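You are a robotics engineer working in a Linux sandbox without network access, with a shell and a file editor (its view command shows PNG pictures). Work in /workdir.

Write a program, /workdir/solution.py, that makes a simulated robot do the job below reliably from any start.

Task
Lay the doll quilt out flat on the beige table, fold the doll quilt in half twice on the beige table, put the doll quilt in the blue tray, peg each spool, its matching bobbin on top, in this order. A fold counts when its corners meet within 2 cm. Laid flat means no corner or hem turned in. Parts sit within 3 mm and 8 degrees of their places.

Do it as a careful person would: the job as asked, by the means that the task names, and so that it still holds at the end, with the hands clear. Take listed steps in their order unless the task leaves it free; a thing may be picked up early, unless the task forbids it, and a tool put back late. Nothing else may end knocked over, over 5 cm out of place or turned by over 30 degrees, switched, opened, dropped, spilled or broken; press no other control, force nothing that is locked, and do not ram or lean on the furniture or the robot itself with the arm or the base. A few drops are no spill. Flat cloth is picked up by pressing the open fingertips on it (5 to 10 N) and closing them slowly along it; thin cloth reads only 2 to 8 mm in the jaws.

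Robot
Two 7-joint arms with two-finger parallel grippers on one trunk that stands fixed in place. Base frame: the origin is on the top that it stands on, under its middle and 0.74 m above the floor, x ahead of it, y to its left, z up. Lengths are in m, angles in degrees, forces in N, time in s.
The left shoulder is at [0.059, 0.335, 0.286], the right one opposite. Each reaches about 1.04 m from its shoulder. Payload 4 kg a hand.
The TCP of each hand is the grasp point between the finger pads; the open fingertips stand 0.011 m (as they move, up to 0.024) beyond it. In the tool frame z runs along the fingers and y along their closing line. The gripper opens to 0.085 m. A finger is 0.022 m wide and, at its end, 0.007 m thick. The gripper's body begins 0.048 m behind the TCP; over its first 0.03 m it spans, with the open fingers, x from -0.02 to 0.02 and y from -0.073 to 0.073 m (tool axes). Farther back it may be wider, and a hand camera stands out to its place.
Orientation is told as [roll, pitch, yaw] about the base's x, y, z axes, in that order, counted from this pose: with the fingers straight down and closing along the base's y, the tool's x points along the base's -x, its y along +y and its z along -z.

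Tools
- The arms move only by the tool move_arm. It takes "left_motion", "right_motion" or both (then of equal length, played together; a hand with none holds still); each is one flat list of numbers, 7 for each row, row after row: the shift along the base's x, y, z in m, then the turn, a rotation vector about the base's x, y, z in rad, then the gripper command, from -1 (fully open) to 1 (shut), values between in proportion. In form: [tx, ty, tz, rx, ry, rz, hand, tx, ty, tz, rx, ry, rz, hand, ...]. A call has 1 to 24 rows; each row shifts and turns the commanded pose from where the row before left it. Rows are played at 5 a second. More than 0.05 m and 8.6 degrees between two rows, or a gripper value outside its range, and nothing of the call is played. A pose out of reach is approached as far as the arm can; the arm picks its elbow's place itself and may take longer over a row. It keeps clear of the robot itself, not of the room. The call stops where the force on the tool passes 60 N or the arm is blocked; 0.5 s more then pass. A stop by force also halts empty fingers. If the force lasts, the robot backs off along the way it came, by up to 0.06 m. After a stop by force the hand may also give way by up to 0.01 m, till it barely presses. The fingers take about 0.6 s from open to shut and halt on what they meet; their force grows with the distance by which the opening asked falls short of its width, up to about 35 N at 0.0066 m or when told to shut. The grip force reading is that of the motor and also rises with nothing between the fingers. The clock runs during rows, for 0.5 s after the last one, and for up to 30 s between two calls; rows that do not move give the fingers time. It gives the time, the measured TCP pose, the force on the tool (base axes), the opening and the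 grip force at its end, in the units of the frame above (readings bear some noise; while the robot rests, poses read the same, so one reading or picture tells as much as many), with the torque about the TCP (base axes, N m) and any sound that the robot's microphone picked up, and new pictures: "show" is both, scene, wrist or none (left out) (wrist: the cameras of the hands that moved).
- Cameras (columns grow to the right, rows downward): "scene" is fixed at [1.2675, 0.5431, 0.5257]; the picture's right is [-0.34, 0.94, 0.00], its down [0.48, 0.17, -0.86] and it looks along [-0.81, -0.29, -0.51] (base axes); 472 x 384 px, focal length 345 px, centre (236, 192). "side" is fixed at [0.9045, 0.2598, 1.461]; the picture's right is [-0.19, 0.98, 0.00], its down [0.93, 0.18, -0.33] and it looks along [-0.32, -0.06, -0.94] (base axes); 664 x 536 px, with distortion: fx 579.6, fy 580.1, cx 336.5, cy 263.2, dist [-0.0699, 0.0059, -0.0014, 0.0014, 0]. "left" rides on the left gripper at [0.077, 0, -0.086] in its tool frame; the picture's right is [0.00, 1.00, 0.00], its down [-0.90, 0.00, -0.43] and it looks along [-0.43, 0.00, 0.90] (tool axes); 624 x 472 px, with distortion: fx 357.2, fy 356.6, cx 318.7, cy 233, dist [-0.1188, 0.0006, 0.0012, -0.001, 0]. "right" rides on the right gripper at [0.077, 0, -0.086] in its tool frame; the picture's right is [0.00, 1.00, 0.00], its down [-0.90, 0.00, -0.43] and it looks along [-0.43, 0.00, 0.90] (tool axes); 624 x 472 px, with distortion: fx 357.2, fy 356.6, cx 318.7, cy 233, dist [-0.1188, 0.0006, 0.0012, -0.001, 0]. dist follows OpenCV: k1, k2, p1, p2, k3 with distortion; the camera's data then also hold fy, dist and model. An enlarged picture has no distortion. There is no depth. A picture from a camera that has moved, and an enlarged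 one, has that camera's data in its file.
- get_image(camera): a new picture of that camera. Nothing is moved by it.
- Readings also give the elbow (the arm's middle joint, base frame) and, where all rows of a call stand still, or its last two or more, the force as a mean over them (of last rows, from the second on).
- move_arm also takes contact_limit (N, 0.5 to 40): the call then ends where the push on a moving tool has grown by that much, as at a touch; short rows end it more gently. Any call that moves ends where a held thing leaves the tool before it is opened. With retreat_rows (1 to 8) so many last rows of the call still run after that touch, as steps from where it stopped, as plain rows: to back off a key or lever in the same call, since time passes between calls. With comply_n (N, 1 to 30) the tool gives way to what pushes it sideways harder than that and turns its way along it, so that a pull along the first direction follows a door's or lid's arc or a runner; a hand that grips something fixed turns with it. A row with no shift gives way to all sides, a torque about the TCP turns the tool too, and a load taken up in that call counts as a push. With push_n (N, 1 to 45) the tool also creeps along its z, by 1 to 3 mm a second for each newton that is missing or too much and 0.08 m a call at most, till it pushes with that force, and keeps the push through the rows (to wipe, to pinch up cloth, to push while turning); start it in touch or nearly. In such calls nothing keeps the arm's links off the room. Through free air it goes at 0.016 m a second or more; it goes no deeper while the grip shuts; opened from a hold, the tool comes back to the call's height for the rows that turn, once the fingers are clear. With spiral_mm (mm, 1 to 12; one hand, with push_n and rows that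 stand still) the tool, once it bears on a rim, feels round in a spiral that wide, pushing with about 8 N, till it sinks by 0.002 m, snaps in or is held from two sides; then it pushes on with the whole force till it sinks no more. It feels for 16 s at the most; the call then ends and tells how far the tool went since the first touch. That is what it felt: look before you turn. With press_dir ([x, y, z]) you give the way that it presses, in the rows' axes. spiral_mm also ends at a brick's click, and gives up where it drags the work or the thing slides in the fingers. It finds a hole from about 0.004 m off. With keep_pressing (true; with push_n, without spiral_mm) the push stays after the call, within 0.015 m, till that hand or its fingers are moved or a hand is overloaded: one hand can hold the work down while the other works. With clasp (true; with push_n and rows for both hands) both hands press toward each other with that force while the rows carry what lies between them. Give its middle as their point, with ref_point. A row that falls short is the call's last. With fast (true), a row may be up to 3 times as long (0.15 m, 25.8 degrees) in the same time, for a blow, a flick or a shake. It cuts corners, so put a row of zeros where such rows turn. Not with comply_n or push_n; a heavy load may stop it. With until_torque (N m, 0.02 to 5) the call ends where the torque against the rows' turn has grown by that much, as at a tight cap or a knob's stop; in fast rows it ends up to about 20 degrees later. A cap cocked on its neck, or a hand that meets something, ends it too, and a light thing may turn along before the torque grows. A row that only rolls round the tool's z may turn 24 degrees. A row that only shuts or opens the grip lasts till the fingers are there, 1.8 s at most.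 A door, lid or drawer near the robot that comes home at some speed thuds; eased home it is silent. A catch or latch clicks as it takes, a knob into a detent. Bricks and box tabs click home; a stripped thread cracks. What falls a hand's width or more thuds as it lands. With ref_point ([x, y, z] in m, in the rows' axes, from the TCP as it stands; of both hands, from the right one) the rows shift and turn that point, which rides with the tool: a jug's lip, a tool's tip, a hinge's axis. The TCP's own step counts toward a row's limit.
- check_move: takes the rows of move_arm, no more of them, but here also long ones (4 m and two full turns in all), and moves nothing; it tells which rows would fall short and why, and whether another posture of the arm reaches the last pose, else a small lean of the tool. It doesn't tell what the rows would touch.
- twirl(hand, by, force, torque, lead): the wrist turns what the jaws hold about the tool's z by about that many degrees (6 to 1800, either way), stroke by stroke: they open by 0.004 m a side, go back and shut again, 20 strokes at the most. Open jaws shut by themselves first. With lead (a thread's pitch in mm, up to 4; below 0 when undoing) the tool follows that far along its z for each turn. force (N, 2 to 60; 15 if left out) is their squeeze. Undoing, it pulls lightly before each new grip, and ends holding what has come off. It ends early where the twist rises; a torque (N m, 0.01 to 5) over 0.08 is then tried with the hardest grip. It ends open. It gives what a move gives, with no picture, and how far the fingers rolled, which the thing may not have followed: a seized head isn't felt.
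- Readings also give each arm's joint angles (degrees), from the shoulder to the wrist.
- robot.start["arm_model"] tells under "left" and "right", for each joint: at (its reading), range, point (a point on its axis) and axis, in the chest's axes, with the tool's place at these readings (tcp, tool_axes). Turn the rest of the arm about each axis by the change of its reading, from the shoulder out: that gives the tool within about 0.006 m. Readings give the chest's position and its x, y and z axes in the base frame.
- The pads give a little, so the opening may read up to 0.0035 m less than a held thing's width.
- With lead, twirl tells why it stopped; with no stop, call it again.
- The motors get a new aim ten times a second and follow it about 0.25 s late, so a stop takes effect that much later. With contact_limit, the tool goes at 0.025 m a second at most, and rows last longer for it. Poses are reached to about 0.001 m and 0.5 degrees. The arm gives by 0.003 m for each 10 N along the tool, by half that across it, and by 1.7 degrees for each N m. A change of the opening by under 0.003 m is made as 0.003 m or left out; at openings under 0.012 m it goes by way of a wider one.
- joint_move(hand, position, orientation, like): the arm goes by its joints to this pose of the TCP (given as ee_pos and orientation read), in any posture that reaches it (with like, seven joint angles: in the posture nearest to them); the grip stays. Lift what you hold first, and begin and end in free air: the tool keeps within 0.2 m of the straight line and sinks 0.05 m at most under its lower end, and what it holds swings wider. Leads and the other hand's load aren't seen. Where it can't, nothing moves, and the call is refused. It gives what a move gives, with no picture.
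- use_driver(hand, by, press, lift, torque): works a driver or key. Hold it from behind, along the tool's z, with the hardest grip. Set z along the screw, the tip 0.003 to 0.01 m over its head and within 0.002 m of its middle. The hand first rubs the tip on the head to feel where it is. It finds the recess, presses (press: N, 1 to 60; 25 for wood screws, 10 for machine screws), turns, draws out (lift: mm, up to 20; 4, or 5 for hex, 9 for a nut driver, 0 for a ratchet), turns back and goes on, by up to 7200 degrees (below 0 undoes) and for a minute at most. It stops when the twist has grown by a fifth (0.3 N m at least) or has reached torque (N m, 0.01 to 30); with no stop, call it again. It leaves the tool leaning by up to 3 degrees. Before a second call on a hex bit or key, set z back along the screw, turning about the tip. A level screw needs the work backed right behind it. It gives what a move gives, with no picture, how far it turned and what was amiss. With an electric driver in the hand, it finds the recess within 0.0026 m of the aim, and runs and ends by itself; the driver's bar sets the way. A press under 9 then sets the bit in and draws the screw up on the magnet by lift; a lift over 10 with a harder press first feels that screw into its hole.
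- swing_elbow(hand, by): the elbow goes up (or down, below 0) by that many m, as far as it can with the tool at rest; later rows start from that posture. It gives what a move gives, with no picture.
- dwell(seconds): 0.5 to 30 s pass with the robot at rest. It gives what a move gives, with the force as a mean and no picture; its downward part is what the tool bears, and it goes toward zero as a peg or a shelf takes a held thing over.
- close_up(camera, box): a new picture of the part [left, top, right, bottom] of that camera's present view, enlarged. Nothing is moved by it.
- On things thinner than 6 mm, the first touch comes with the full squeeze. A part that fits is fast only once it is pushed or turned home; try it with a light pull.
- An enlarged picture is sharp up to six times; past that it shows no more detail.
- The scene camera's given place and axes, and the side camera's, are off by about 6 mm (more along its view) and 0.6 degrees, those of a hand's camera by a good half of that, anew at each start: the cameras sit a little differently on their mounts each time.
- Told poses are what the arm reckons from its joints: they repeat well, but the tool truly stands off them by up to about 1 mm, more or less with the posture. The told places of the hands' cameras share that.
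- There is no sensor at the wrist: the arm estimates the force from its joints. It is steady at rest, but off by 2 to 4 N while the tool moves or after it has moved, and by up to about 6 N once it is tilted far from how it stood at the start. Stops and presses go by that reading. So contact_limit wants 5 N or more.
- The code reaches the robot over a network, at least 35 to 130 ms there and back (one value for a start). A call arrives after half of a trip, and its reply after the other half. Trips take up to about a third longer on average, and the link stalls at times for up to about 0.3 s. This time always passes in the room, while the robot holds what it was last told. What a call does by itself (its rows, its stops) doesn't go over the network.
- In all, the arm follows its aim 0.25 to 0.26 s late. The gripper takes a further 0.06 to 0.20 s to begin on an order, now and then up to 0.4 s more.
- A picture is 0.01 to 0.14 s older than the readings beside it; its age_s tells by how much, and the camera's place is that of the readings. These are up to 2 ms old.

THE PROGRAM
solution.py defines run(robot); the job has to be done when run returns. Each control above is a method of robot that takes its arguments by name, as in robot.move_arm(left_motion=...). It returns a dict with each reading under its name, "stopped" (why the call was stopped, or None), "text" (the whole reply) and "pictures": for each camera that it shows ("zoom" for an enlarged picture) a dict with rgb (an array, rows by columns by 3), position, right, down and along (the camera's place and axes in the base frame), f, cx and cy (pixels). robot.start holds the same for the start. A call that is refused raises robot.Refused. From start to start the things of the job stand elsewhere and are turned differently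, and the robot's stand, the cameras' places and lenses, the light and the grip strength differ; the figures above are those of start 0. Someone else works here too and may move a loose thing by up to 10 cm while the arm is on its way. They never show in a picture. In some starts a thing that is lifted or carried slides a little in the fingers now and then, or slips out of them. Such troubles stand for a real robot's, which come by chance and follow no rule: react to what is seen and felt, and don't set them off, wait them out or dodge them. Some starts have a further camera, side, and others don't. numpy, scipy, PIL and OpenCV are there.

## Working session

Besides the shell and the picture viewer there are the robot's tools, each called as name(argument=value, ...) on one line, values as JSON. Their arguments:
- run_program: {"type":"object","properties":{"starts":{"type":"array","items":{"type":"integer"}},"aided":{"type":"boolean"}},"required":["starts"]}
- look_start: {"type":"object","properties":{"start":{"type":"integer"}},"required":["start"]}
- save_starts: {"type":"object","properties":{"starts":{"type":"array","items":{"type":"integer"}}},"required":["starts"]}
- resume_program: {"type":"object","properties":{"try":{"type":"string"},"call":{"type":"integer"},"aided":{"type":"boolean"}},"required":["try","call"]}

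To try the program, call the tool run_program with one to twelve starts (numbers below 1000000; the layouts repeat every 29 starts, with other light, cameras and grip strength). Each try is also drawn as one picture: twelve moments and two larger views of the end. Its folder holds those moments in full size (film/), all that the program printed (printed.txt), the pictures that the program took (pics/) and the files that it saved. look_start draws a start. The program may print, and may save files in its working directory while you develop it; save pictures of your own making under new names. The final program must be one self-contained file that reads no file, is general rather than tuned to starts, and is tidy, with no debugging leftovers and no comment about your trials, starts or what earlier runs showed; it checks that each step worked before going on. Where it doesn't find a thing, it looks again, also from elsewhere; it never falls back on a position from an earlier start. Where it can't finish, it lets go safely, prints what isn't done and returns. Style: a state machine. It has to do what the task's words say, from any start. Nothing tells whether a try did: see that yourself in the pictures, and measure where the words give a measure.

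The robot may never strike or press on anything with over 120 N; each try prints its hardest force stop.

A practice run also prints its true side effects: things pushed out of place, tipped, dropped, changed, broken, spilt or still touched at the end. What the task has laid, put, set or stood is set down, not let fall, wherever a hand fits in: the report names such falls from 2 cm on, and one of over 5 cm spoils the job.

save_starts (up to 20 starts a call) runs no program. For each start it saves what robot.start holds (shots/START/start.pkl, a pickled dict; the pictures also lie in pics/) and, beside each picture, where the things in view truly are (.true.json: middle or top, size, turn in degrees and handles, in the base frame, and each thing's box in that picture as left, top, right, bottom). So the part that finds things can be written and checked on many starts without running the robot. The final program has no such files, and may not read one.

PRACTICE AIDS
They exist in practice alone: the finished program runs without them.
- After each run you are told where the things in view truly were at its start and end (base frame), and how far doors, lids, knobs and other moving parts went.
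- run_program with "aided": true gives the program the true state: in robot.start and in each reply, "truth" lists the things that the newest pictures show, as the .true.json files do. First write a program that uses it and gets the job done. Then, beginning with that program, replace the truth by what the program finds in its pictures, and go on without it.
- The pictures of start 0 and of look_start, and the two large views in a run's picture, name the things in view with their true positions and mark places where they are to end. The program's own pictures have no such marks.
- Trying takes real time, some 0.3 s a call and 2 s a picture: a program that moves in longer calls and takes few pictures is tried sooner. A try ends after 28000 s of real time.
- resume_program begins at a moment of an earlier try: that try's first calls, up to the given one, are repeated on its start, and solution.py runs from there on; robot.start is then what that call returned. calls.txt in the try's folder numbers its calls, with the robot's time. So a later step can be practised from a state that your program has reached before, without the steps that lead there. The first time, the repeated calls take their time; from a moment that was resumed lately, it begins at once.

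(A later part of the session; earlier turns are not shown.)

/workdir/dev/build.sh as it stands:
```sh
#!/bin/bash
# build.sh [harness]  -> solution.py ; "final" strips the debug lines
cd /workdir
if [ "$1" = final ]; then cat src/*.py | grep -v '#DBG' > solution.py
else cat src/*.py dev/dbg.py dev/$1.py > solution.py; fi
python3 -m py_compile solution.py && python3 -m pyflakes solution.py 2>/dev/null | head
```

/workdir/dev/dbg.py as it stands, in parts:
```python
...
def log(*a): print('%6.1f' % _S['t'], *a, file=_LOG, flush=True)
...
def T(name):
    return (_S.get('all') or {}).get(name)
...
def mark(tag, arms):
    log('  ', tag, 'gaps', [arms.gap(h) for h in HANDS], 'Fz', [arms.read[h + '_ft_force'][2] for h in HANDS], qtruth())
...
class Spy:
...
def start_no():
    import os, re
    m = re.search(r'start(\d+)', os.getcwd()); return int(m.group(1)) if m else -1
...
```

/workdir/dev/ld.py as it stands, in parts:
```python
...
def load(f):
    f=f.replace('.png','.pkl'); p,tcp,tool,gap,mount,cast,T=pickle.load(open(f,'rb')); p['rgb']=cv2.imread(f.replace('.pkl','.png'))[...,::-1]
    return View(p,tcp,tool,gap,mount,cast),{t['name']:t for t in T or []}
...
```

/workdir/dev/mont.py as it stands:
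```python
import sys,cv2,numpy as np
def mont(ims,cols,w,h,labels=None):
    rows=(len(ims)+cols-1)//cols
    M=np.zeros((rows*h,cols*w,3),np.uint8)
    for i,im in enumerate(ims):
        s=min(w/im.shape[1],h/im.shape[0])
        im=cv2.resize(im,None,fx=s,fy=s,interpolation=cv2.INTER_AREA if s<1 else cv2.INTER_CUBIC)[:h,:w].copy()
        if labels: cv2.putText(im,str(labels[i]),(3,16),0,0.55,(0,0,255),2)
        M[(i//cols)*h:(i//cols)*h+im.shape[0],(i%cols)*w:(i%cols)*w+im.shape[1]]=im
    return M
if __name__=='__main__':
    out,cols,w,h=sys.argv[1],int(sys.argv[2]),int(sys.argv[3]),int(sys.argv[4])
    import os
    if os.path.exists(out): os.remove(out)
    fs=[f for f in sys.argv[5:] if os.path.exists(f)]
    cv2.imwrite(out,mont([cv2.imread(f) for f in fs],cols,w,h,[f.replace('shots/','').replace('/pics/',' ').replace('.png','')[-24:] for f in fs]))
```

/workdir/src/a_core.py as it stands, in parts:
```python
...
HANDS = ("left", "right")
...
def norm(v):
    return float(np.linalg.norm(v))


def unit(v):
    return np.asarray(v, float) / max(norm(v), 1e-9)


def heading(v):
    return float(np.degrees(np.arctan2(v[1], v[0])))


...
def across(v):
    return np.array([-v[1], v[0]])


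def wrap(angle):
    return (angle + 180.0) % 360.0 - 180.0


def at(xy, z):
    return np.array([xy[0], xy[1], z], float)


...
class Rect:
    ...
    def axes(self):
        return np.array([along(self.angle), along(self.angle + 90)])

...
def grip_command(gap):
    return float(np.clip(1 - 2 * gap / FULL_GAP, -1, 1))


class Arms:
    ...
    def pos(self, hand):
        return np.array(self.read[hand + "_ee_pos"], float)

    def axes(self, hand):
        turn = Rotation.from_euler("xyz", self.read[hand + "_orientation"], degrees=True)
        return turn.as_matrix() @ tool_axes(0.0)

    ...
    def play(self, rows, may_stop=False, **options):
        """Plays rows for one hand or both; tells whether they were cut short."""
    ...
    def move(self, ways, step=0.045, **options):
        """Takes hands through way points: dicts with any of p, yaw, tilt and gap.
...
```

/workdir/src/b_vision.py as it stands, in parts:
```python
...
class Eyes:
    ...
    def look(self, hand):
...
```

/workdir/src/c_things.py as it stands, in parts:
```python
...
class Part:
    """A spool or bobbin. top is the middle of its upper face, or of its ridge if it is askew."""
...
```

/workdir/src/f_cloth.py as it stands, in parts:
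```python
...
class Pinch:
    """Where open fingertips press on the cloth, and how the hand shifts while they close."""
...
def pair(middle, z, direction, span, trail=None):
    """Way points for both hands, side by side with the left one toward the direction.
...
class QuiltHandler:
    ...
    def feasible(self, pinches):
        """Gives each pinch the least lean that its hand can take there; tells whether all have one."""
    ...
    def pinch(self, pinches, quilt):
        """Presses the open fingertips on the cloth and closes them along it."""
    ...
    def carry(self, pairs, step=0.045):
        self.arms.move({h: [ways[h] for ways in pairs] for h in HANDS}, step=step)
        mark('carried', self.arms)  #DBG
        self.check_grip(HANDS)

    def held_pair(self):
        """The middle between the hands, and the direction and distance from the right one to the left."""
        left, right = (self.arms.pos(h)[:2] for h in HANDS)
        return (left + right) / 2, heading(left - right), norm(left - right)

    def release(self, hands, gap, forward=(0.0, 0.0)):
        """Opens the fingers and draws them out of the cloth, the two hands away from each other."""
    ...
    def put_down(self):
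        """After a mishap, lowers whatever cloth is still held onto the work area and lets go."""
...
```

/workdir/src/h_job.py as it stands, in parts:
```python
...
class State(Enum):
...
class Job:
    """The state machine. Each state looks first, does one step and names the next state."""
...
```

View /tmp/m23.png

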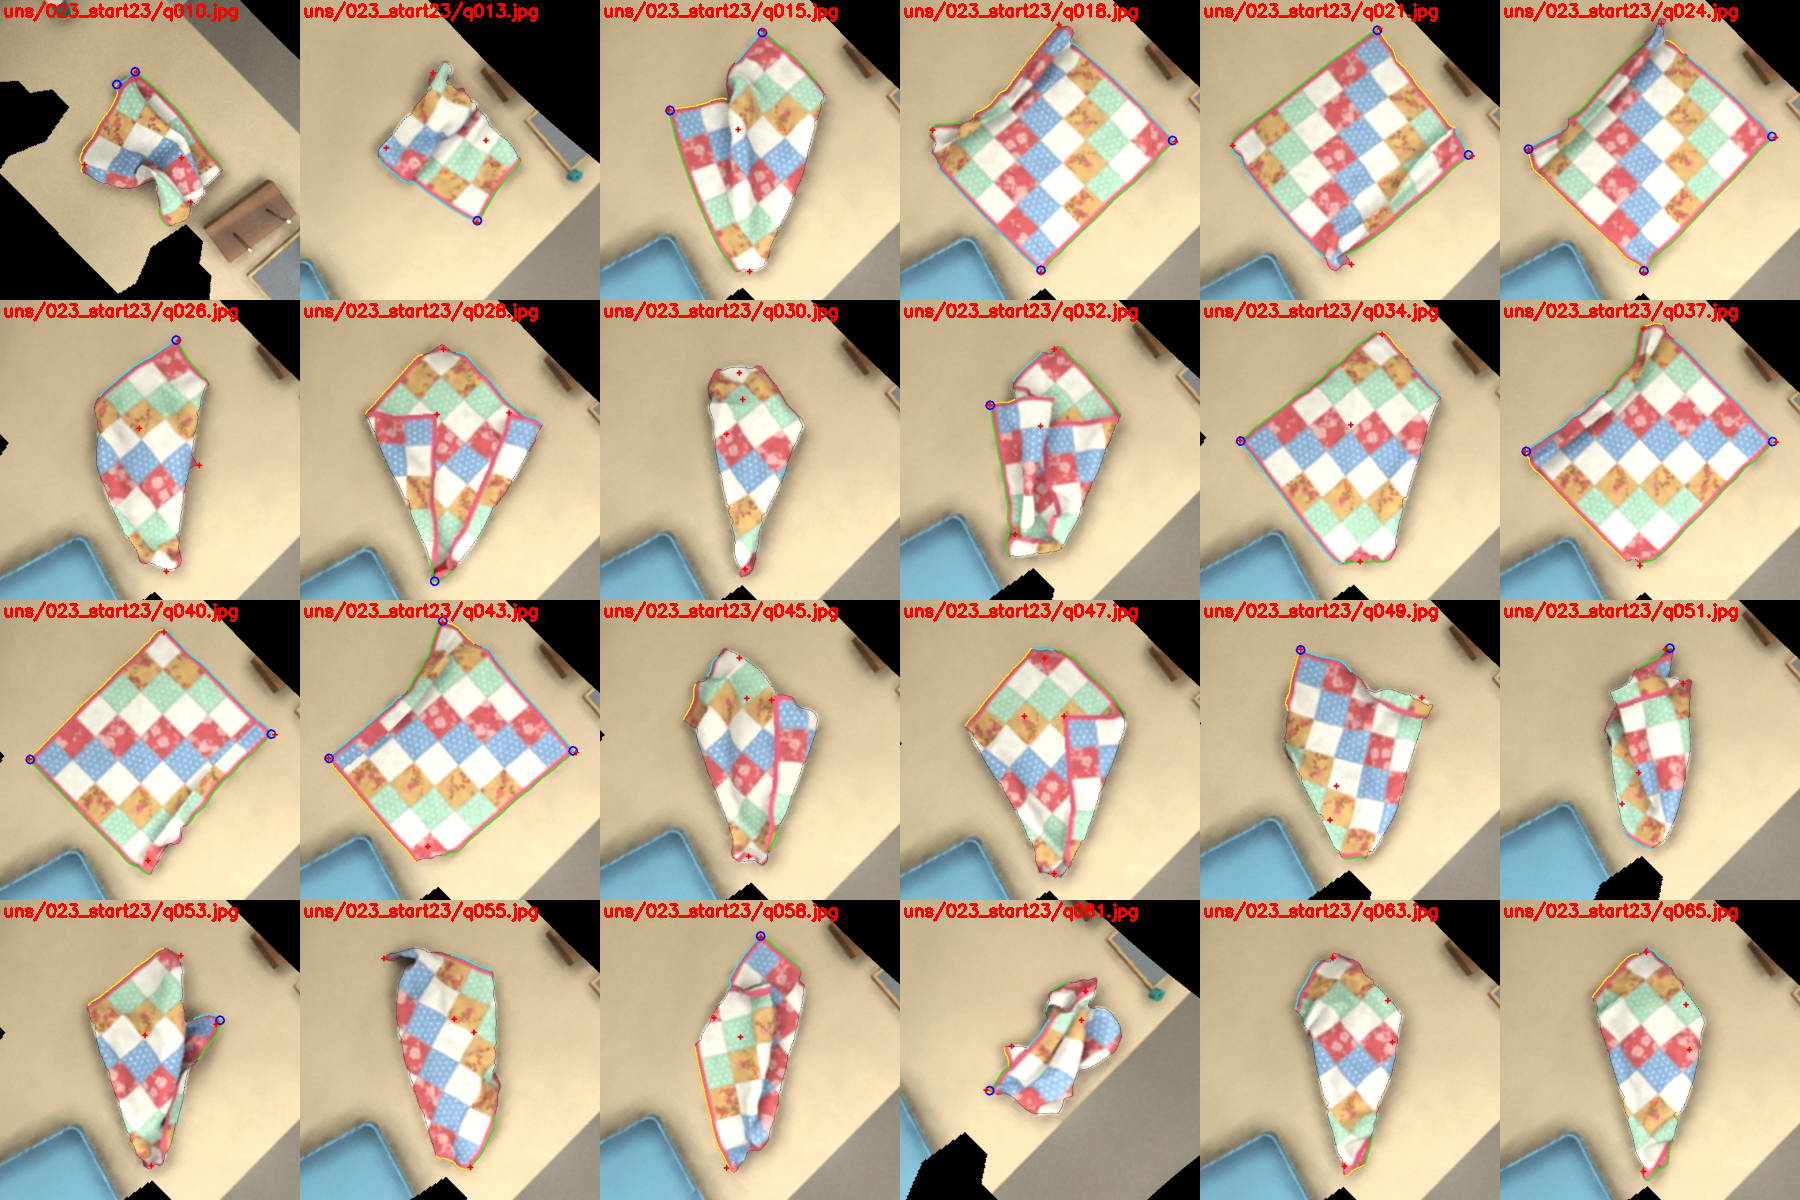

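```bash
cd /workdir; python3 dev/mont.py /tmp/m.png 3 520 520 runs/023_start23/q0{18,21,24,37,40,43}.jpg; cat dev/e6.py | head -40; sed -n 1,400p runs/023_start23/log.txt | awk '$1>115 && $1<176' | cut -c1-200
```

```text
U,V=dirn(45),dirn(135); M=np.array([0.44,0.18])
def grab(b,spec,w=0.05,first=0.004,side=0.018):
    G={h:c+e*(first+w/2)+s*side for h,(c,e,s) in spec.items()}
    Y={h:easy_yaw(h,G[h],ang(e)-90) for h,(c,e,s) in spec.items()}
    pinch2(b,G,Y,{h:e*w/2 for h,(c,e,s) in spec.items()},w)
def view(b,tag):
    b.mv('left',dict(p=[0.48,0.5,0.25]))
    look(b,'right',M,-135,tag,0.4); b.rep('view '+tag)
    C,c=b.Q(); return C[:,:2],c[:2]
def letgo(b,hs,d):
    b.move({h:[dict(gap=0.06),dict(),dict(),dict(p=at(b.pos(h)[:2]+d*0.02,0.11))] for h in hs}); b.rep('released',hs)
def run(robot):
    b=Bot2(robot)
    S=np.linalg.norm(b.pos('left')-b.pos('right'))
    def both(v,z): m=M+V*v; return dict(p=at(m+U*S/2,z),yaw=-135),dict(p=at(m-U*S/2,z),yaw=-135)
    pair(b,[both(-0.15,0.37),both(-0.21,0.35),both(-0.18,0.29),both(0.08,0.06),both(0.113,0.036)],0.03); b.rep('flat')
    b.pic('scene',tag='1')
    letgo(b,HS,V)
    C,c=view(b,'2')
    A,B,A2,B2=C[0],C[1],C[3],C[2]
    e=unit(B-A); s=unit(A2+B2-A-B)
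    grab(b,{'left':(A,s,e),'right':(B,s,-e)})
    P={h:b.pos(h)[:2] for h in HS}; T={'left':A2+e*0.018-s*0.05,'right':B2-e*0.018-s*0.05}
    pair(b,[tuple(dict(p=at(P[h]+(T[h]-P[h])*f,z)) for h in HS) for f,z in((0.0,0.05),(0.15,0.10),(0.5,0.145),(0.85,0.07),(1,0.04))],0.03); b.rep('folded')
    b.pic('scene',tag='3')
    letgo(b,HS,s)
    C,c=view(b,'4')
    # second fold with one hand
    A=(C[0]+C[3])/2; B=(C[1]+C[2])/2; e=unit(B-A); n=np.array([-e[1],e[0]]); n*=np.sign(n@(c-A))
    b.mv('right',dict(p=[0.4,-0.2,0.25]))
    grab(b,{'left':(A+n*0.08,e,n)},side=0)
    P=b.pos('left')[:2]; T=B+n*0.08-e*0.05
    b.mv('left',*[dict(p=at(P+(T-P)*f,z)) for f,z in((0.0,0.05),(0.15,0.10),(0.5,0.145),(0.85,0.075),(1,0.045))],step=0.03); b.rep('folded')
    b.pic('scene',tag='5')
    letgo(b,['left'],e)
    C,c=view(b,'6')
 115.7 mount right [0.0031 0.0007 0.0029]
 115.7    pic v015_right
 115.7 quilt area 0.572 flat False box [0.3209 0.3104] 40.4 [(0.126, '-C'), (0.07, 'C-'), (0.102, '-C'), (0.304, 'C-')] Q [(436, -157, 7), (276, -345, 1), (375, -48, 1), (588, -67, 1)] open 0.57 top 0
 115.7 spread 0.255 0.022 1 {'left': Pinch(xy=array([0.33147396, 0.2196612 ]), yaw=-75.79593236789665, width=0.05, lean=np.float64(0.0), shift=array([0.0242357 , 0.00613441])), 'right': Pinch(xy=array
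 121.1    pic v016_left
 121.1 drift [0.0006 0.0004] 0.05
 121.1    pic v017_right
 121.1 drift [ 0.0006 -0.0004] 0.06
 123.9    touch gaps [0.0503, 0.05] Fz [2.1, 2.7] Q [(436, -157, 8), (279, -351, 4), (375, -48, 1), (588, -67, 1)] open 0.58 top 0.042 pair 249 all 419
 126.0    closed gaps [0.002, 0.0024] Fz [7.1, 8.1] Q [(437, -157, 8), (288, -341, 14), (415, -71, 0), (587, -68, 1)] open 0.48 top 0.041 pair 236 all 405
 130.8    carried gaps [0.002, 0.0024] Fz [-0.2, 0.1] Q [(277, -373, 72), (299, -336, 375), (598, -344, 333), (591, -362, 68)] open 0.08 top 0.375 pair 306 all 425
 135.6    carried gaps [0.002, 0.0024] Fz [1.7, 1.8] Q [(267, -338, 1), (304, -65, 7), (600, -95, 1), (592, -344, 1)] open 0.75 top 0.025 pair 275 all 412
 141.5    released gaps [0.0503, 0.0503] Fz [-0.7, 1.3] Q [(264, -332, 1), (305, -24, 10), (590, -49, 1), (589, -336, 1)] open 0.83 top 0.026 pair 311 all 431
 141.5 == FLATTEN  real 414 calls 68 j3 [2.9, -5.1] elbow v 0.103
 144.5 mount right [0.0028 0.0008 0.0035]
 144.5    pic v018_right
 144.5 quilt area 0.818 flat False box [0.3334 0.311 ] 42.5 [(0.322, 'CC'), (0.244, 'C-'), (0.216, '--'), (0.064, '--'), (0.258, '-C')] Q [(264, -332, 1), (305, -24, 10), (590, -49, 1), (589, -336, 1)
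 144.5 spread 0.283 0.0 -1 {'left': Pinch(xy=array([0.61798734, 0.18700796]), yaw=-134.3209608411805, width=0.05, lean=np.float64(0.0), shift=array([-0.01788593,  0.01746693])), 'right': Pinch(xy=arra
 150.2    pic v019_left
 150.2 drift [-0.0002 -0.0014] 0.07
 150.2    pic v020_right
 150.2 drift [0.0004 0.    ] 0.03
 152.9    touch gaps [0.0503, 0.0503] Fz [1.4, 2.4] Q [(260, -331, 1), (305, -24, 10), (590, -49, 1), (590, -337, 1)] open 0.83 top 0.026 pair 310 all 433
 155.0    closed gaps [0.0048, 0.0024] Fz [9.1, 7.8] Q [(264, -285, 0), (305, -24, 10), (590, -49, 1), (590, -300, 1)] open 0.73 top 0.026 pair 264 all 402
 159.8    carried gaps [0.002, 0.0024] Fz [-1.0, 1.3] Q [(279, -39, 343), (300, -28, 76), (620, -59, 90), (600, -33, 332)] open 0.12 top 0.363 pair 268 all 425
 165.3    carried gaps [0.002, 0.0024] Fz [0.0, 1.3] Q [(279, -266, 1), (305, -26, 10), (627, -49, 1), (600, -272, 3)] open 0.72 top 0.028 pair 241 all 411
 170.5    released gaps [0.0503, 0.05] Fz [-1.4, 0.5] Q [(308, -315, 1), (308, -24, 10), (632, -61, 1), (589, -330, 1)] open 0.82 top 0.027 pair 291 all 415
 170.5 == FLATTEN  real 504 calls 83 j3 [4.9, -3.5] elbow v -0.059
 175.7 mount right [0.003  0.0007 0.0035]
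 175.7    pic v021_right
 175.7 quilt area 0.814 flat False box [0.3313 0.2957] 38.5 [(0.274, '-C'), (0.054, 'C-'), (0.22, '-C'), (0.33, 'C-'), (0.25, '--')] Q [(308, -315, 1), (308, -24, 10), (632, -61, 1), (589, -330, 1)] o
 175.7 spread 0.281 0.009 1 {'left': Pinch(xy=array([0.48723362, 0.36941871]), yaw=-145.29798881577713, width=0.05, lean=np.float64(0.0), shift=array([ 0.01423271, -0.0205531 ])), 'right': Pinch(xy=ar
```

View /tmp/m.png

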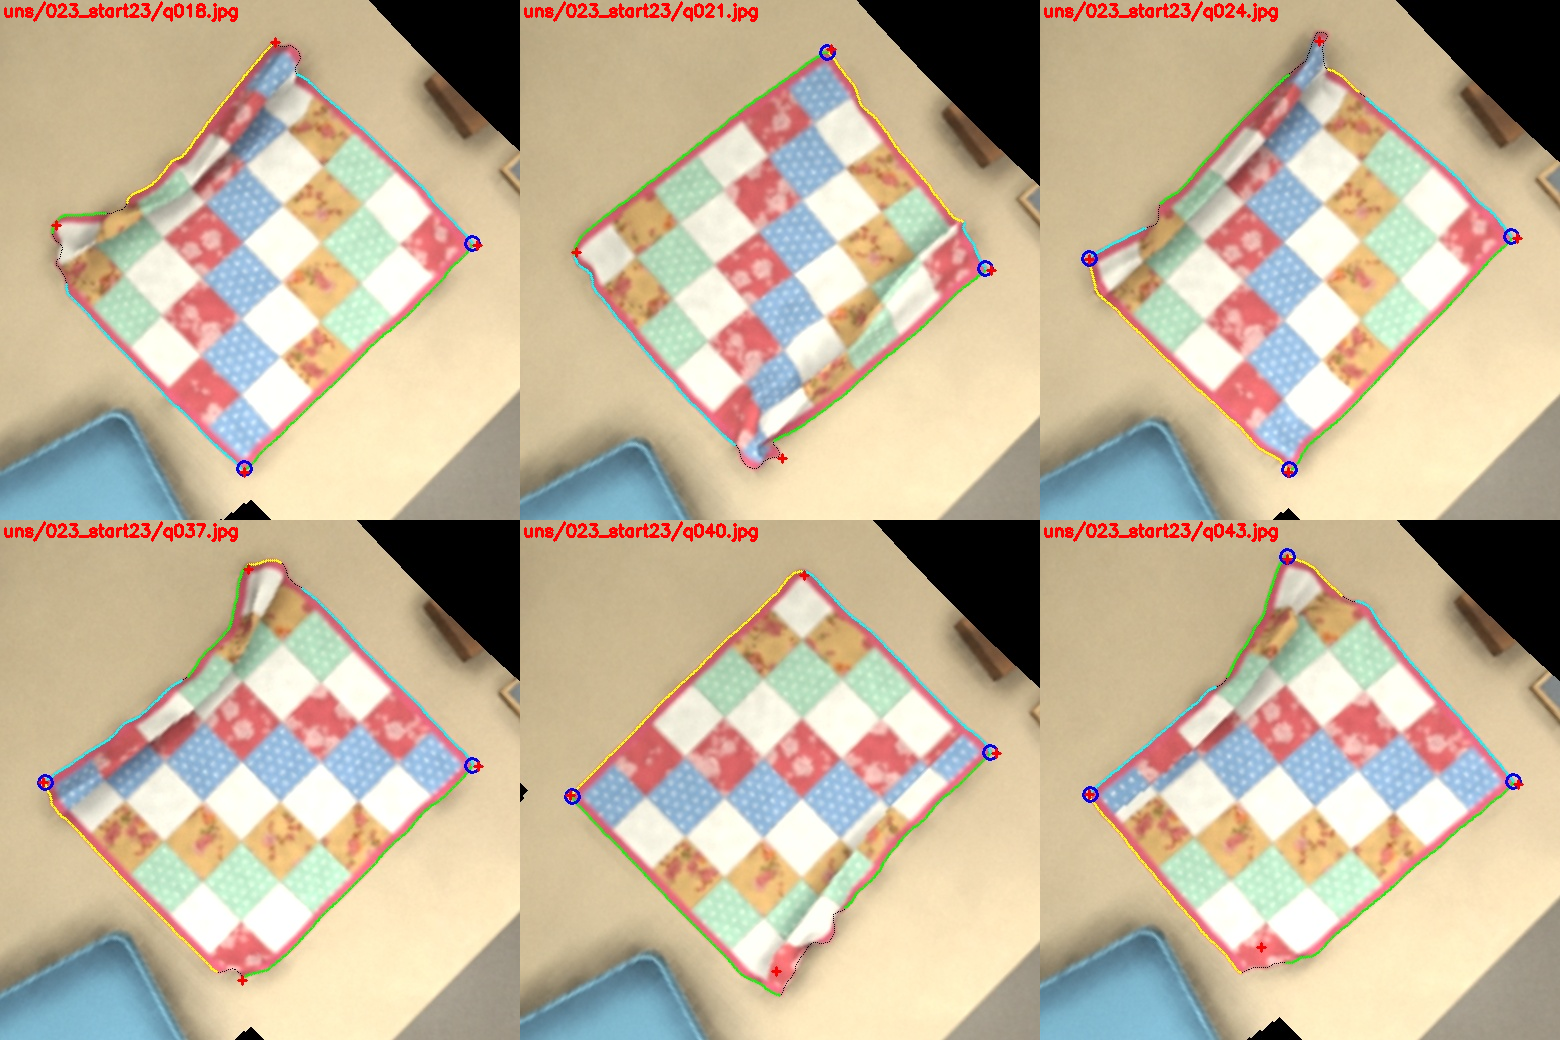

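```bash
cd /workdir; cat dev/e5.py | head -30; for s in 0 13 18 23; do echo start $s; grep -E "== |quilt area" runs/023_start$s/log.txt | awk '/==/{for(i=1;i<=NF;i++) if($i=="calls") c=$(i+1)} /quilt area/{printf "%s:%s ", c, $4}' | cut -c1-400; echo; done; sed -n 1,12p runs/023_start23/calls.txt | cut -c1-150; sed -n 66,70p runs/023_start23/calls.txt | cut -c1-150
```

```text
def grab(b,spec,w=0.04,first=0.007,side=0.014,together=False):
    # spec: {hand:(corner,closing dir inward,side dir inward)}
    G={h:c+e*(first+w/2)+s*side for h,(c,e,s) in spec.items()}
    Y={h:easy_yaw(h,G[h],ang(e)-90) for h,(c,e,s) in spec.items()}
    S={h:e*w/2 for h,(c,e,s) in spec.items()}
    if together: pinch2(b,G,Y,S,w)
    else:
        for h in spec: pinch2(b,{h:G[h]},Y,S,w)
def run(robot):
    b=Bot2(robot)
    b.mv('left',dict(gap=0.06),dict(),dict(),dict(p=at(b.pos('left'),0.15)))
    C,c=b.Q(); C=C[:,:2]
    e=unit(C[1]-C[0]); s=np.array([-e[1],e[0]]); s*=np.sign(s@(c[:2]-C[0]))
    grab(b,{'left':(C[0],e,s),'right':(C[1],-e,s)})
    pl,pr=b.pos('left'),b.pos('right'); L=np.linalg.norm(pl-pr); log('span',L)
    a0=ang(pl-pr); Y={h:b.state(h)[3] for h in HS}
    def both(m,z,s,a=90):
        u=dirn(a)*s/2; m=np.array(m); return dict(p=at(m+u,z),yaw=Y['left']+a-a0),dict(p=at(m-u,z),yaw=Y['right']+a-a0)
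    m=(pl+pr)[:2]/2; S=0.238
    pair(b,[both(m,0.12,min(L,S),a0),both([0.40,0.17],0.37,min(L,S)),both([0.40,0.17],0.37,S)],0.04); b.rep('hang')
    b.pic('scene',tag='1')
    pair(b,[both([0.27,0.17],0.37,S),both([0.30,0.18],0.30,S),both([0.50,0.19],0.10,S),both([0.555,0.19],0.05,S),both([0.56,0.19],0.033,S)],0.03); b.rep('flat')
    b.pic('scene',tag='2')
    spread(b,HS,{'left':np.array([0,1.]),'right':np.array([0,-1.])},w=0.04)
    b.mv('left',dict(p=[0.45,0.5,0.25]))
    look(b,'right',np.array([0.42,0.15]),-135,'3',0.4); b.rep('end')
    C,c=b.Q(); C=C[:,:2]
    # fold the near hem onto the far one
    A,B,A2,B2=C[3],C[2],C[0],C[1]
    e=unit(B-A); s=unit(A2+B2-A-B)
start 0
19:0.251 32:0.330 47:0.383 59:0.453 73:0.387 87:0.458 99:0.669 111:0.388 125:0.394 145:0.223 157:0.236 171:0.342 185:0.391 199:0.319 212:0.349 226:0.381 238:0.310 257:0.232 271:0.447 285:0.393 304:0.251 318:0.428 332:0.510 346:0.476 360:0.357 374:0.350 388:0.438 402:0.459 416:0.458 433:0.319 445:0.307 457:0.674 474:0.843 489:0.843 504:0.835 516:0.492 533:0.235 547:0.486 564:0.804 579:0.848 594:0.8

start 13
6:0.273 18:0.473 35:0.242 52:0.236 64:0.488 76:0.401 91:0.709 108:0.239 118:0.255 130:0.393 147:0.233 159:0.440 176:0.237 188:0.372 202:0.531 217:0.849 232:0.782 247:0.715 259:0.412 274:0.875 289:0.776 304:0.616 316:0.381 328:0.349 340:0.450 357:0.211 369:0.316 381:0.329 396:0.805 411:0.687 423:0.425 435:0.319 450:0.349 465:0.578 480:0.875 495:0.853 510:0.891 522:0.591 534:0.583 546:0.633 560:0.58

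start 18
6:0.290 17:0.678 32:0.771 47:0.851 62:0.331 79:0.219 91:0.473 103:0.425 115:0.423 132:0.216 144:0.394 159:0.319 170:0.346 186:0.296 198:0.302 214:0.438 229:0.746 244:0.491 261:0.675 273:0.543 290:0.266 304:0.247 316:0.495 328:0.380 340:0.507 359:0.176 371:0.420 385:0.587 397:0.477 414:0.734 429:0.861 444:0.915 459:0.860 474:0.941 489:0.863 504:0.857 516:0.395 531:0.312 548:0.279 560:0.347 572:0.40

start 23
25:0.306 41:0.308 53:0.572 68:0.818 83:0.814 98:0.814 110:0.452 122:0.600 134:0.304 146:0.470 158:0.716 173:0.822 188:0.805 203:0.820 215:0.439 227:0.576 239:0.509 251:0.325 264:0.410 277:0.462 289:0.416 308:0.244 321:0.367 333:0.406 345:0.469 359:0.403 374:0.466 388:0.450 403:0.893 418:0.961 433:0.835 448:0.681 460:0.458 477:0.187 489:0.355 502:0.402 514:0.526 526:0.451 538:0.540 555:0.176 567:0.

1 4.2 s move_arm
2 4.2 s get_image
3 7.8 s move_arm
4 7.9 s get_image
5 13.4 s move_arm
6 13.5 s get_image
7 18.5 s move_arm
8 18.5 s get_image
9 20.3 s move_arm
10 20.4 s get_image
11 23.2 s move_arm
12 23.3 s get_image
66 137.0 s move_arm
67 138.3 s move_arm
68 141.5 s move_arm
69 142.6 s move_arm
70 144.5 s move_arm
```

```bash
cd /workdir; cp -r src bak/src_023; cat >> dev/dbg.py <<'EOF'
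def restore(job, path):
    import glob
    name, mounts, cast, rects, parts, pegged, area, grip = pickle.load(open(glob.glob(path)[0], 'rb'))
    job.eyes.mounts, job.eyes.cast = mounts, cast
    for k, v in rects.items(): setattr(job.scene, k, v and Rect(**v))
    job.scene.parts = {k: Part(**v) for k, v in parts.items()}; job.scene.pegged = pegged
    job.cloth.area = area and Rect(**area); job.arms.grip = grip
    return State[name]
def corners():
    return np.array(T('doll quilt')['own_corners'])[:, :2]
EOF
cat > dev/x1.py <<'EOF'

def lay(job, q, phi, w, inset, shift, turn, back, rel, stretch=True):
    """phi: closing direction off the hem normal; inset: TCP from the corner (along, across)"""
    cl, arms = job.cloth, job.arms
    C = corners(); c = C.mean(0)
    def score(i):
        a, b = C[i], C[(i + 1) % 4]
        d = [cKDTree(q.outline[q.is_hem]).query(a + t * (b - a))[0] for t in np.linspace(0, 1, 20)]
        return -np.mean(d) + norm(a - b) * 0.2 - (abs(unit(a - b) @ U) < 0.7)
    i = max(range(4), key=score); A, B = C[i], C[(i + 1) % 4]
    if (A - B) @ U < 0: A, B = B, A
    e = unit(A - B); n = across(e) * np.sign(across(e) @ (c - A)); order = 1 if n @ V < 0 else -1
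    P = {}
    for h, p, s in (('left', A, -1), ('right', B, 1)):
        d = n * np.cos(np.radians(phi)) + s * e * np.sin(np.radians(phi))
        yaw = heading(d) + 90
        if abs(wrap(yaw - 225)) > 90: yaw += 180
        if phi == 90: yaw = 135 if h == 'left' else 135
        P[h] = Pinch(p + s * e * inset[0] + n * inset[1], yaw, w, 0.0, shift * d)
    assert cl.feasible(P)
    cl.pinch(P, q)
    side = cl.area.axes[0]; middle, direction, apart = cl.held_pair(); forward = order * across(side); centre = cl.area.centre
    off = {h: 0.0 if turn else wrap(P[h].yaw - direction - 180) for h in HANDS}
    def pr(m, z, a, s):
        ws = pair(m, z, a, s)
        for h in HANDS: ws[h]['yaw'] += off[h]
        return ws
    arms.move({h: [dict(p=at(arms.pos(h), 0.12))] for h in HANDS})
    cl.carry([pr((middle + c) / 2, 0.3, direction, apart), pr(centre - 0.12 * forward, 0.37, cl.area.angle, apart)])
    span = apart
    if stretch:
        stop = arms.move({h: [dict(p=pr(centre - 0.12 * forward, 0.37, cl.area.angle, 0.345)[h]['p'])] for h in HANDS}, step=0.004, contact_limit=5)
        span = cl.held_pair()[2]; log('stretch', round(apart, 4), round(span, 4), stop, [arms.read[h + '_ft_force'] for h in HANDS]); mark('stretched', arms)
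        span -= 0.006
    path = [(-0.22, 0.34), (-0.19, 0.29), (0.02, 0.10)] + ([(0.11, 0.07), (0.075, 0.033)] if back else [(0.08, 0.05), (0.12, 0.033)])
    cl.carry([pr(centre + d * forward, z, cl.area.angle, span) for d, z in path], step=0.03)
    job.eyes.look('left')
    if rel:
        arms.move({h: [dict(p=at(arms.pos(h), 0.015))] for h in HANDS}, step=0.005, contact_limit=5)
        arms.play({h: [[*(rel[0] * forward + outward * rel[1] * side) / 4, 0, 0, 0, 0, grip]
                       for grip in np.linspace(1, grip_command(w), 5)[1:]] for h, outward in zip(HANDS, (1, -1))}, push_n=5)
    cl.release(HANDS, w)
    job.scene.quilt = None

VAR = dict(
  D1=dict(phi=45, w=0.06, inset=(0.014, 0.014), shift=0.0, turn=True, back=True, rel=(0.058, 0.011)),
  D2=dict(phi=45, w=0.05, inset=(0.02, 0.02), shift=0.0, turn=False, back=False, rel=(0.03, 0.02)),
  D3=dict(phi=45, w=0.04, inset=(0.012, 0.012), shift=0.0, turn=False, back=False, rel=None),
  N1=dict(phi=0, w=0.04, inset=(0.016, 0.036), shift=0.0, turn=False, back=False, rel=(0.04, 0.005)),
  N2=dict(phi=0, w=0.03, inset=(0.014, 0.014), shift=0.0, turn=False, back=False, rel=None),
  P1=dict(phi=90, w=0.04, inset=(0.027, 0.014), shift=0.02, turn=False, back=False, rel=(0.01, 0.025)))
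def run(robot):
    job = _S['job'] = Job(Spy(robot)); s = start_no()
    restore(job, '/workdir/runs/023_start%d/state_%03d.pkl' % (s, {18: 47, 23: 68}[s]))
    q = job.cloth.look()
    for name in {18: 'D1 D3 N1 D1 D3 N1', 23: 'D2 N2 P1 D2 N2 P1'}[s].split():
        log('#####', name, 'real', round(time.time() - _S['t0']))
        try: lay(job, q, **VAR[name])
        except Exception as m:
            log('MISHAP', repr(m)); job.cloth.put_down()
        q = job.cloth.look()
EOF
dev/build.sh x1
```

```text
(no output)
```

resume_program(try="023_start18", call=47, aided=true)

```text
start 18: the program crashed; ended at 151 s after 22 calls; force stops 0; side effects: none; picture: runs/024_start18/film.png
truly, at the start (base frame, m): doll quilt middle [0.553, 0.446, 0.021], its own corners [[0.593, 0.469, 0.001], [0.584, 0.377, 0.001], [0.448, 0.509, 0.003], [0.599, 0.592, 0.002]], 29% lying open; beige table top [0.172, 0.082, 0.0], turned 45.0 degrees; basket top [0.236, -0.192, 0.004], turned 39.0 degrees; peg stand middle [0.682, 0.361, 0.042], turned 35.0 degrees; teal quilting spool middle [0.782, 0.363, 0.013], turned -161.0 degrees; teal bobbin middle [0.755, 0.162, 0.014], turned -110.0 degrees; orange quilting spool middle [0.782, 0.283, 0.03], turned 40.0 degrees; orange bobbin middle [0.784, 0.215, 0.014], turned 40.0 degrees; blue tray middle [0.236, -0.192, 0.02], turned 39.0 degrees
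truly, at the end (base frame, m): doll quilt middle [0.442, 0.231, 0.002], its own corners [[0.259, 0.145, 0.004], [0.425, 0.391, 0.017], [0.661, 0.291, 0.001], [0.487, 0.027, 0.01]], 80% lying open; beige table top [0.172, 0.082, 0.0], turned 45.0 degrees; basket top [0.236, -0.192, 0.004], turned 39.0 degrees; peg stand middle [0.682, 0.361, 0.042], turned 35.0 degrees; teal quilting spool middle [0.782, 0.363, 0.013], turned -161.0 degrees; teal bobbin middle [0.755, 0.162, 0.014], turned -110.0 degrees; orange quilting spool middle [0.782, 0.283, 0.03], turned 40.0 degrees; orange bobbin middle [0.784, 0.215, 0.014], turned 40.0 degrees
Traceback (most recent call last):
  File "solution.py", line 1738, in run
    q = job.cloth.look()
  File "solution.py", line 919, in look
    scene.note_furniture(views[-1])
    ~~~~~~~~~~~~~~~~~~~~^^^^^^^^^^^
  File "solution.py", line 814, in note_furniture
    if old is None or distance < self.seen_from[name] + 0.02 or norm(new.centre - old.centre) > 0.015:
                                 ~~~~~~~~~~~~~~^^^^^^
KeyError: 'stand'
```

resume_program(try="023_start23", call=68, aided=true)

```text
start 23: the program ran to its end; ended at 304 s after 75 calls; force stops 0; side effects: none; picture: runs/025_start23/film.png
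truly, at the start (base frame, m): doll quilt middle [0.528, 0.452, 0.019], its own corners [[0.562, 0.46, 0.001], [0.578, 0.383, 0.001], [0.394, 0.448, 0.001], [0.484, 0.609, 0.001]], 31% lying open; beige table top [0.172, 0.082, 0.0], turned 45.0 degrees; basket top [0.254, -0.142, 0.004], turned 28.0 degrees; peg stand middle [0.678, 0.351, 0.042], turned 36.0 degrees; teal quilting spool middle [0.473, 0.231, 0.022], turned -85.0 degrees; teal bobbin middle [0.759, 0.156, 0.01], turned 28.0 degrees; orange quilting spool middle [0.789, 0.306, 0.03], turned 41.0 degrees; orange bobbin middle [0.793, 0.238, 0.014], turned 41.0 degrees; blue tray middle [0.254, -0.142, 0.02], turned 28.0 degrees
truly, at the end (base frame, m): doll quilt middle [0.438, 0.198, 0.002], its own corners [[0.458, -0.008, 0.001], [0.273, 0.192, 0.001], [0.435, 0.427, 0.001], [0.655, 0.19, 0.005]], 90% lying open; beige table top [0.172, 0.082, 0.0], turned 45.0 degrees; basket top [0.254, -0.142, 0.004], turned 28.0 degrees; peg stand middle [0.678, 0.351, 0.042], turned 36.0 degrees; teal quilting spool middle [0.36, 0.71, 0.022], turned -22.0 degrees; teal bobbin middle [0.759, 0.156, 0.01], turned 28.0 degrees; orange quilting spool middle [0.789, 0.306, 0.03], turned 41.0 degrees; orange bobbin middle [0.793, 0.238, 0.014], turned 41.0 degrees
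```

```bash
cd /workdir; ls runs | tail -3; for d in $(ls -d runs/* | tail -2); do grep -E "####|quilt area|stretch |MISHAP|closed|STOP" $d/log.txt | sed -e 's/Q \[.*//' | cut -c1-170; done
```

```text
023_start23
024_start18
025_start23
 112.3 quilt area 0.851 flat False box [0.3428 0.2899] 45.1 [(0.266, 'C-'), (0.324, '-C'), (0.606, 'CC')] 
 112.3 ##### D1 real 257
 127.2    closed gaps [0.0032, 0.0053] Fz [6.5, 7.5] 
 133.5 stretch 0.2906 0.317 True [[-2.3, 0.4, 0.8], [2.1, 1.3, -0.1]]
 144.7 quilt area 0.817 flat False box [0.3338 0.311 ] 43.3 [(0.322, 'CC'), (0.242, 'C-'), (0.216, '--'), (0.062, '--'), (0.258, '-C')] 
 144.7 ##### D2 real 376
 156.4    closed gaps [0.002, 0.0] Fz [7.0, 7.6] 
 156.4 MISHAP Mishap('the right hand has no cloth')
 165.2 quilt area 0.855 flat False box [0.3326 0.3157] 43.9 [(0.278, 'C-'), (0.22, '--'), (0.042, '-C'), (0.158, 'C-'), (0.066, '--'), (0.07, '--'), (0.246, '-C')] 
 165.2 ##### N2 real 412
 180.2    closed gaps [0.002, 0.0] Fz [7.5, 5.8] 
 180.2 MISHAP Mishap('the right hand has no cloth')
 189.4 quilt area 0.884 flat False box [0.3334 0.3116] 42.4 [(0.31, 'CC'), (0.32, 'CC'), (0.222, 'C-'), (0.058, '--'), (0.266, '-C')] 
 189.4 ##### P1 real 465
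 199.9    closed gaps [0.0024, 0.0007] Fz [6.8, 7.6] 
 199.9 MISHAP Mishap('the right hand has no cloth')
 210.1 quilt area 0.879 flat False box [0.3318 0.3187] 43.1 [(0.294, 'CC'), (0.324, 'CC'), (0.224, 'C-'), (0.068, '--'), (0.27, '-C')] 
 210.1 ##### D2 real 504
 229.3    closed gaps [0.0007, 0.0024] Fz [8.1, 7.0] 
 229.3 MISHAP Mishap('the left hand has no cloth')
 238.1 quilt area 0.909 flat False box [0.332  0.3282] 41.8 [(0.312, 'CC'), (0.25, 'C-'), (0.038, '-C'), (0.222, 'C-'), (0.042, '--'), (0.268, '-C')] 
 238.1 ##### N2 real 581
 248.6    closed gaps [0.0017, 0.002] Fz [6.5, 6.0] 
 255.2 stretch 0.2844 0.2978 True [[0.2, -1.7, -0.5], [1.9, 1.8, 0.1]]
 269.7 quilt area 0.856 flat False box [0.3391 0.3088] 46.7 [(0.246, '--'), (0.294, 'C-'), (0.276, '--')] 
 269.7 ##### P1 real 656
 279.4    closed gaps [0.0024, 0.0024] Fz [7.5, 7.7] 
 286.2 stretch 0.2235 0.2474 True [[-1.3, -1.6, -0.5], [3.1, 2.0, 1.2]]
 304.4 quilt area 0.896 flat False box [0.33   0.3306] 46.0 [(0.29, '-C'), (0.324, 'CC'), (0.238, 'C-'), (0.194, '--')] 
```

```bash
cd /workdir; python3 dev/mont.py /tmp/m.png 4 450 450 runs/025_start23/q*.jpg $(ls runs/025_start23/v*left.png | tail -1); awk '$1>238' runs/025_start23/log.txt | grep -v -E "pic|drift|mount" | cut -c1-190;  awk '$1>127' runs/024_start18/log.txt | grep -v -E "pic|drift|mount" | cut -c1-190
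```

```text
 238.1 quilt area 0.909 flat False box [0.332  0.3282] 41.8 [(0.312, 'CC'), (0.25, 'C-'), (0.038, '-C'), (0.222, 'C-'), (0.042, '--'), (0.268, '-C')] Q [(280, -338, 1), (313, -40, 3), (619, 
 238.1 ##### N2 real 581
 245.6    touch gaps [0.0303, 0.0303] Fz [-0.5, 2.1] Q [(279, -339, 2), (313, -40, 3), (619, -48, 1), (592, -356, 5)] open 0.92 top 0.013 pair 309 all 447
 248.6    closed gaps [0.0017, 0.002] Fz [6.5, 6.0] Q [(280, -324, 4), (313, -40, 3), (620, -47, 1), (589, -343, 5)] open 0.92 top 0.015 pair 297 all 438
 253.8    carried gaps [0.0017, 0.002] Fz [-1.4, 0.0] Q [(279, -64, 348), (284, -71, 52), (592, -95, 38), (589, -63, 350)] open 0.11 top 0.362 pair 310 all 441
 255.2 stretch 0.2844 0.2978 True [[0.2, -1.7, -0.5], [1.9, 1.8, 0.1]]
 255.2    stretched gaps [0.0017, 0.002] Fz [-0.5, 0.1] Q [(272, -64, 348), (281, -54, 53), (588, -59, 38), (595, -62, 350)] open 0.07 top 0.361 pair 312 all 443
 260.7    carried gaps [0.0017, 0.002] Fz [-1.7, 0.1] Q [(276, -300, 11), (296, -14, 4), (594, -44, 1), (594, -300, 12)] open 0.84 top 0.022 pair 286 all 413
 264.1    released gaps [0.0303, 0.0299] Fz [0.2, 1.1] Q [(278, -325, 5), (296, -14, 4), (594, -44, 1), (593, -310, 7)] open 0.86 top 0.015 pair 311 all 423
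 269.7 quilt area 0.856 flat False box [0.3391 0.3088] 46.7 [(0.246, '--'), (0.294, 'C-'), (0.276, '--')] Q [(278, -325, 5), (296, -14, 4), (594, -44, 1), (593, -310, 7)] open 0.86 top 0.015
 269.7 ##### P1 real 656
 277.8    touch gaps [0.0408, 0.0394] Fz [0.7, 1.0] Q [(279, -327, 1), (296, -14, 4), (594, -44, 1), (596, -313, 1)] open 0.87 top 0.015 pair 313 all 424
 279.4    closed gaps [0.0024, 0.0024] Fz [7.5, 7.7] Q [(324, -328, 1), (293, -38, 3), (598, -54, 1), (564, -317, 3)] open 0.78 top 0.018 pair 292 all 389
 284.6    carried gaps [0.0024, 0.0024] Fz [-0.5, 0.2] Q [(325, -83, 347), (279, -59, 99), (543, -61, 40), (551, -80, 331)] open 0.19 top 0.363 pair 271 all 377
 286.2 stretch 0.2235 0.2474 True [[-1.3, -1.6, -0.5], [3.1, 2.0, 1.2]]
 286.2    stretched gaps [0.0024, 0.0024] Fz [-0.5, 1.2] Q [(312, -84, 346), (273, -57, 89), (558, -57, 38), (561, -80, 330)] open 0.17 top 0.359 pair 289 all 395
 291.7    carried gaps [0.0024, 0.0024] Fz [-0.5, 1.5] Q [(314, -320, 9), (328, -57, 1), (604, 3, 1), (572, -317, 4)] open 0.87 top 0.022 pair 282 all 434
 297.6    released gaps [0.0405, 0.0405] Fz [-0.9, 1.0] Q [(318, -330, 1), (329, -57, 1), (610, -6, 1), (598, -329, 5)] open 0.90 top 0.021 pair 285 all 436
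 304.4 quilt area 0.896 flat False box [0.33   0.3306] 46.0 [(0.29, '-C'), (0.324, 'CC'), (0.238, 'C-'), (0.194, '--')] Q [(318, -330, 1), (329, -57, 1), (610, -6, 1), (598, -329, 5)] open 0
 127.2    closed gaps [0.0032, 0.0053] Fz [6.5, 7.5] Q [(264, -60, 14), (556, -57, 9), (581, -320, 1), (264, -307, 10)] open 0.87 top 0.022 pair 264 all 410
 131.8    carried gaps [0.0024, 0.0018] Fz [1.3, -2.2] Q [(279, -303, 371), (561, -301, 353), (625, -297, 84), (313, -340, 48)] open 0.16 top 0.371 pair 317 all 450
 133.5 stretch 0.2906 0.317 True [[-2.3, 0.4, 0.8], [2.1, 1.3, -0.1]]
 133.5    stretched gaps [0.0024, 0.0018] Fz [0.8, -0.1] Q [(267, -303, 370), (576, -303, 353), (632, -281, 79), (314, -303, 51)] open 0.07 top 0.373 pair 320 all 467
 138.6    carried gaps [0.0028, 0.0018] Fz [1.5, 2.4] Q [(268, -107, 35), (572, -108, 16), (626, -332, 1), (310, -350, 10)] open 0.78 top 0.035 pair 248 all 425
 143.3    released gaps [0.0605, 0.0598] Fz [-0.8, -0.7] Q [(286, -81, 4), (577, -24, 17), (673, -262, 1), (363, -325, 10)] open 0.80 top 0.024 pair 257 all 428
```

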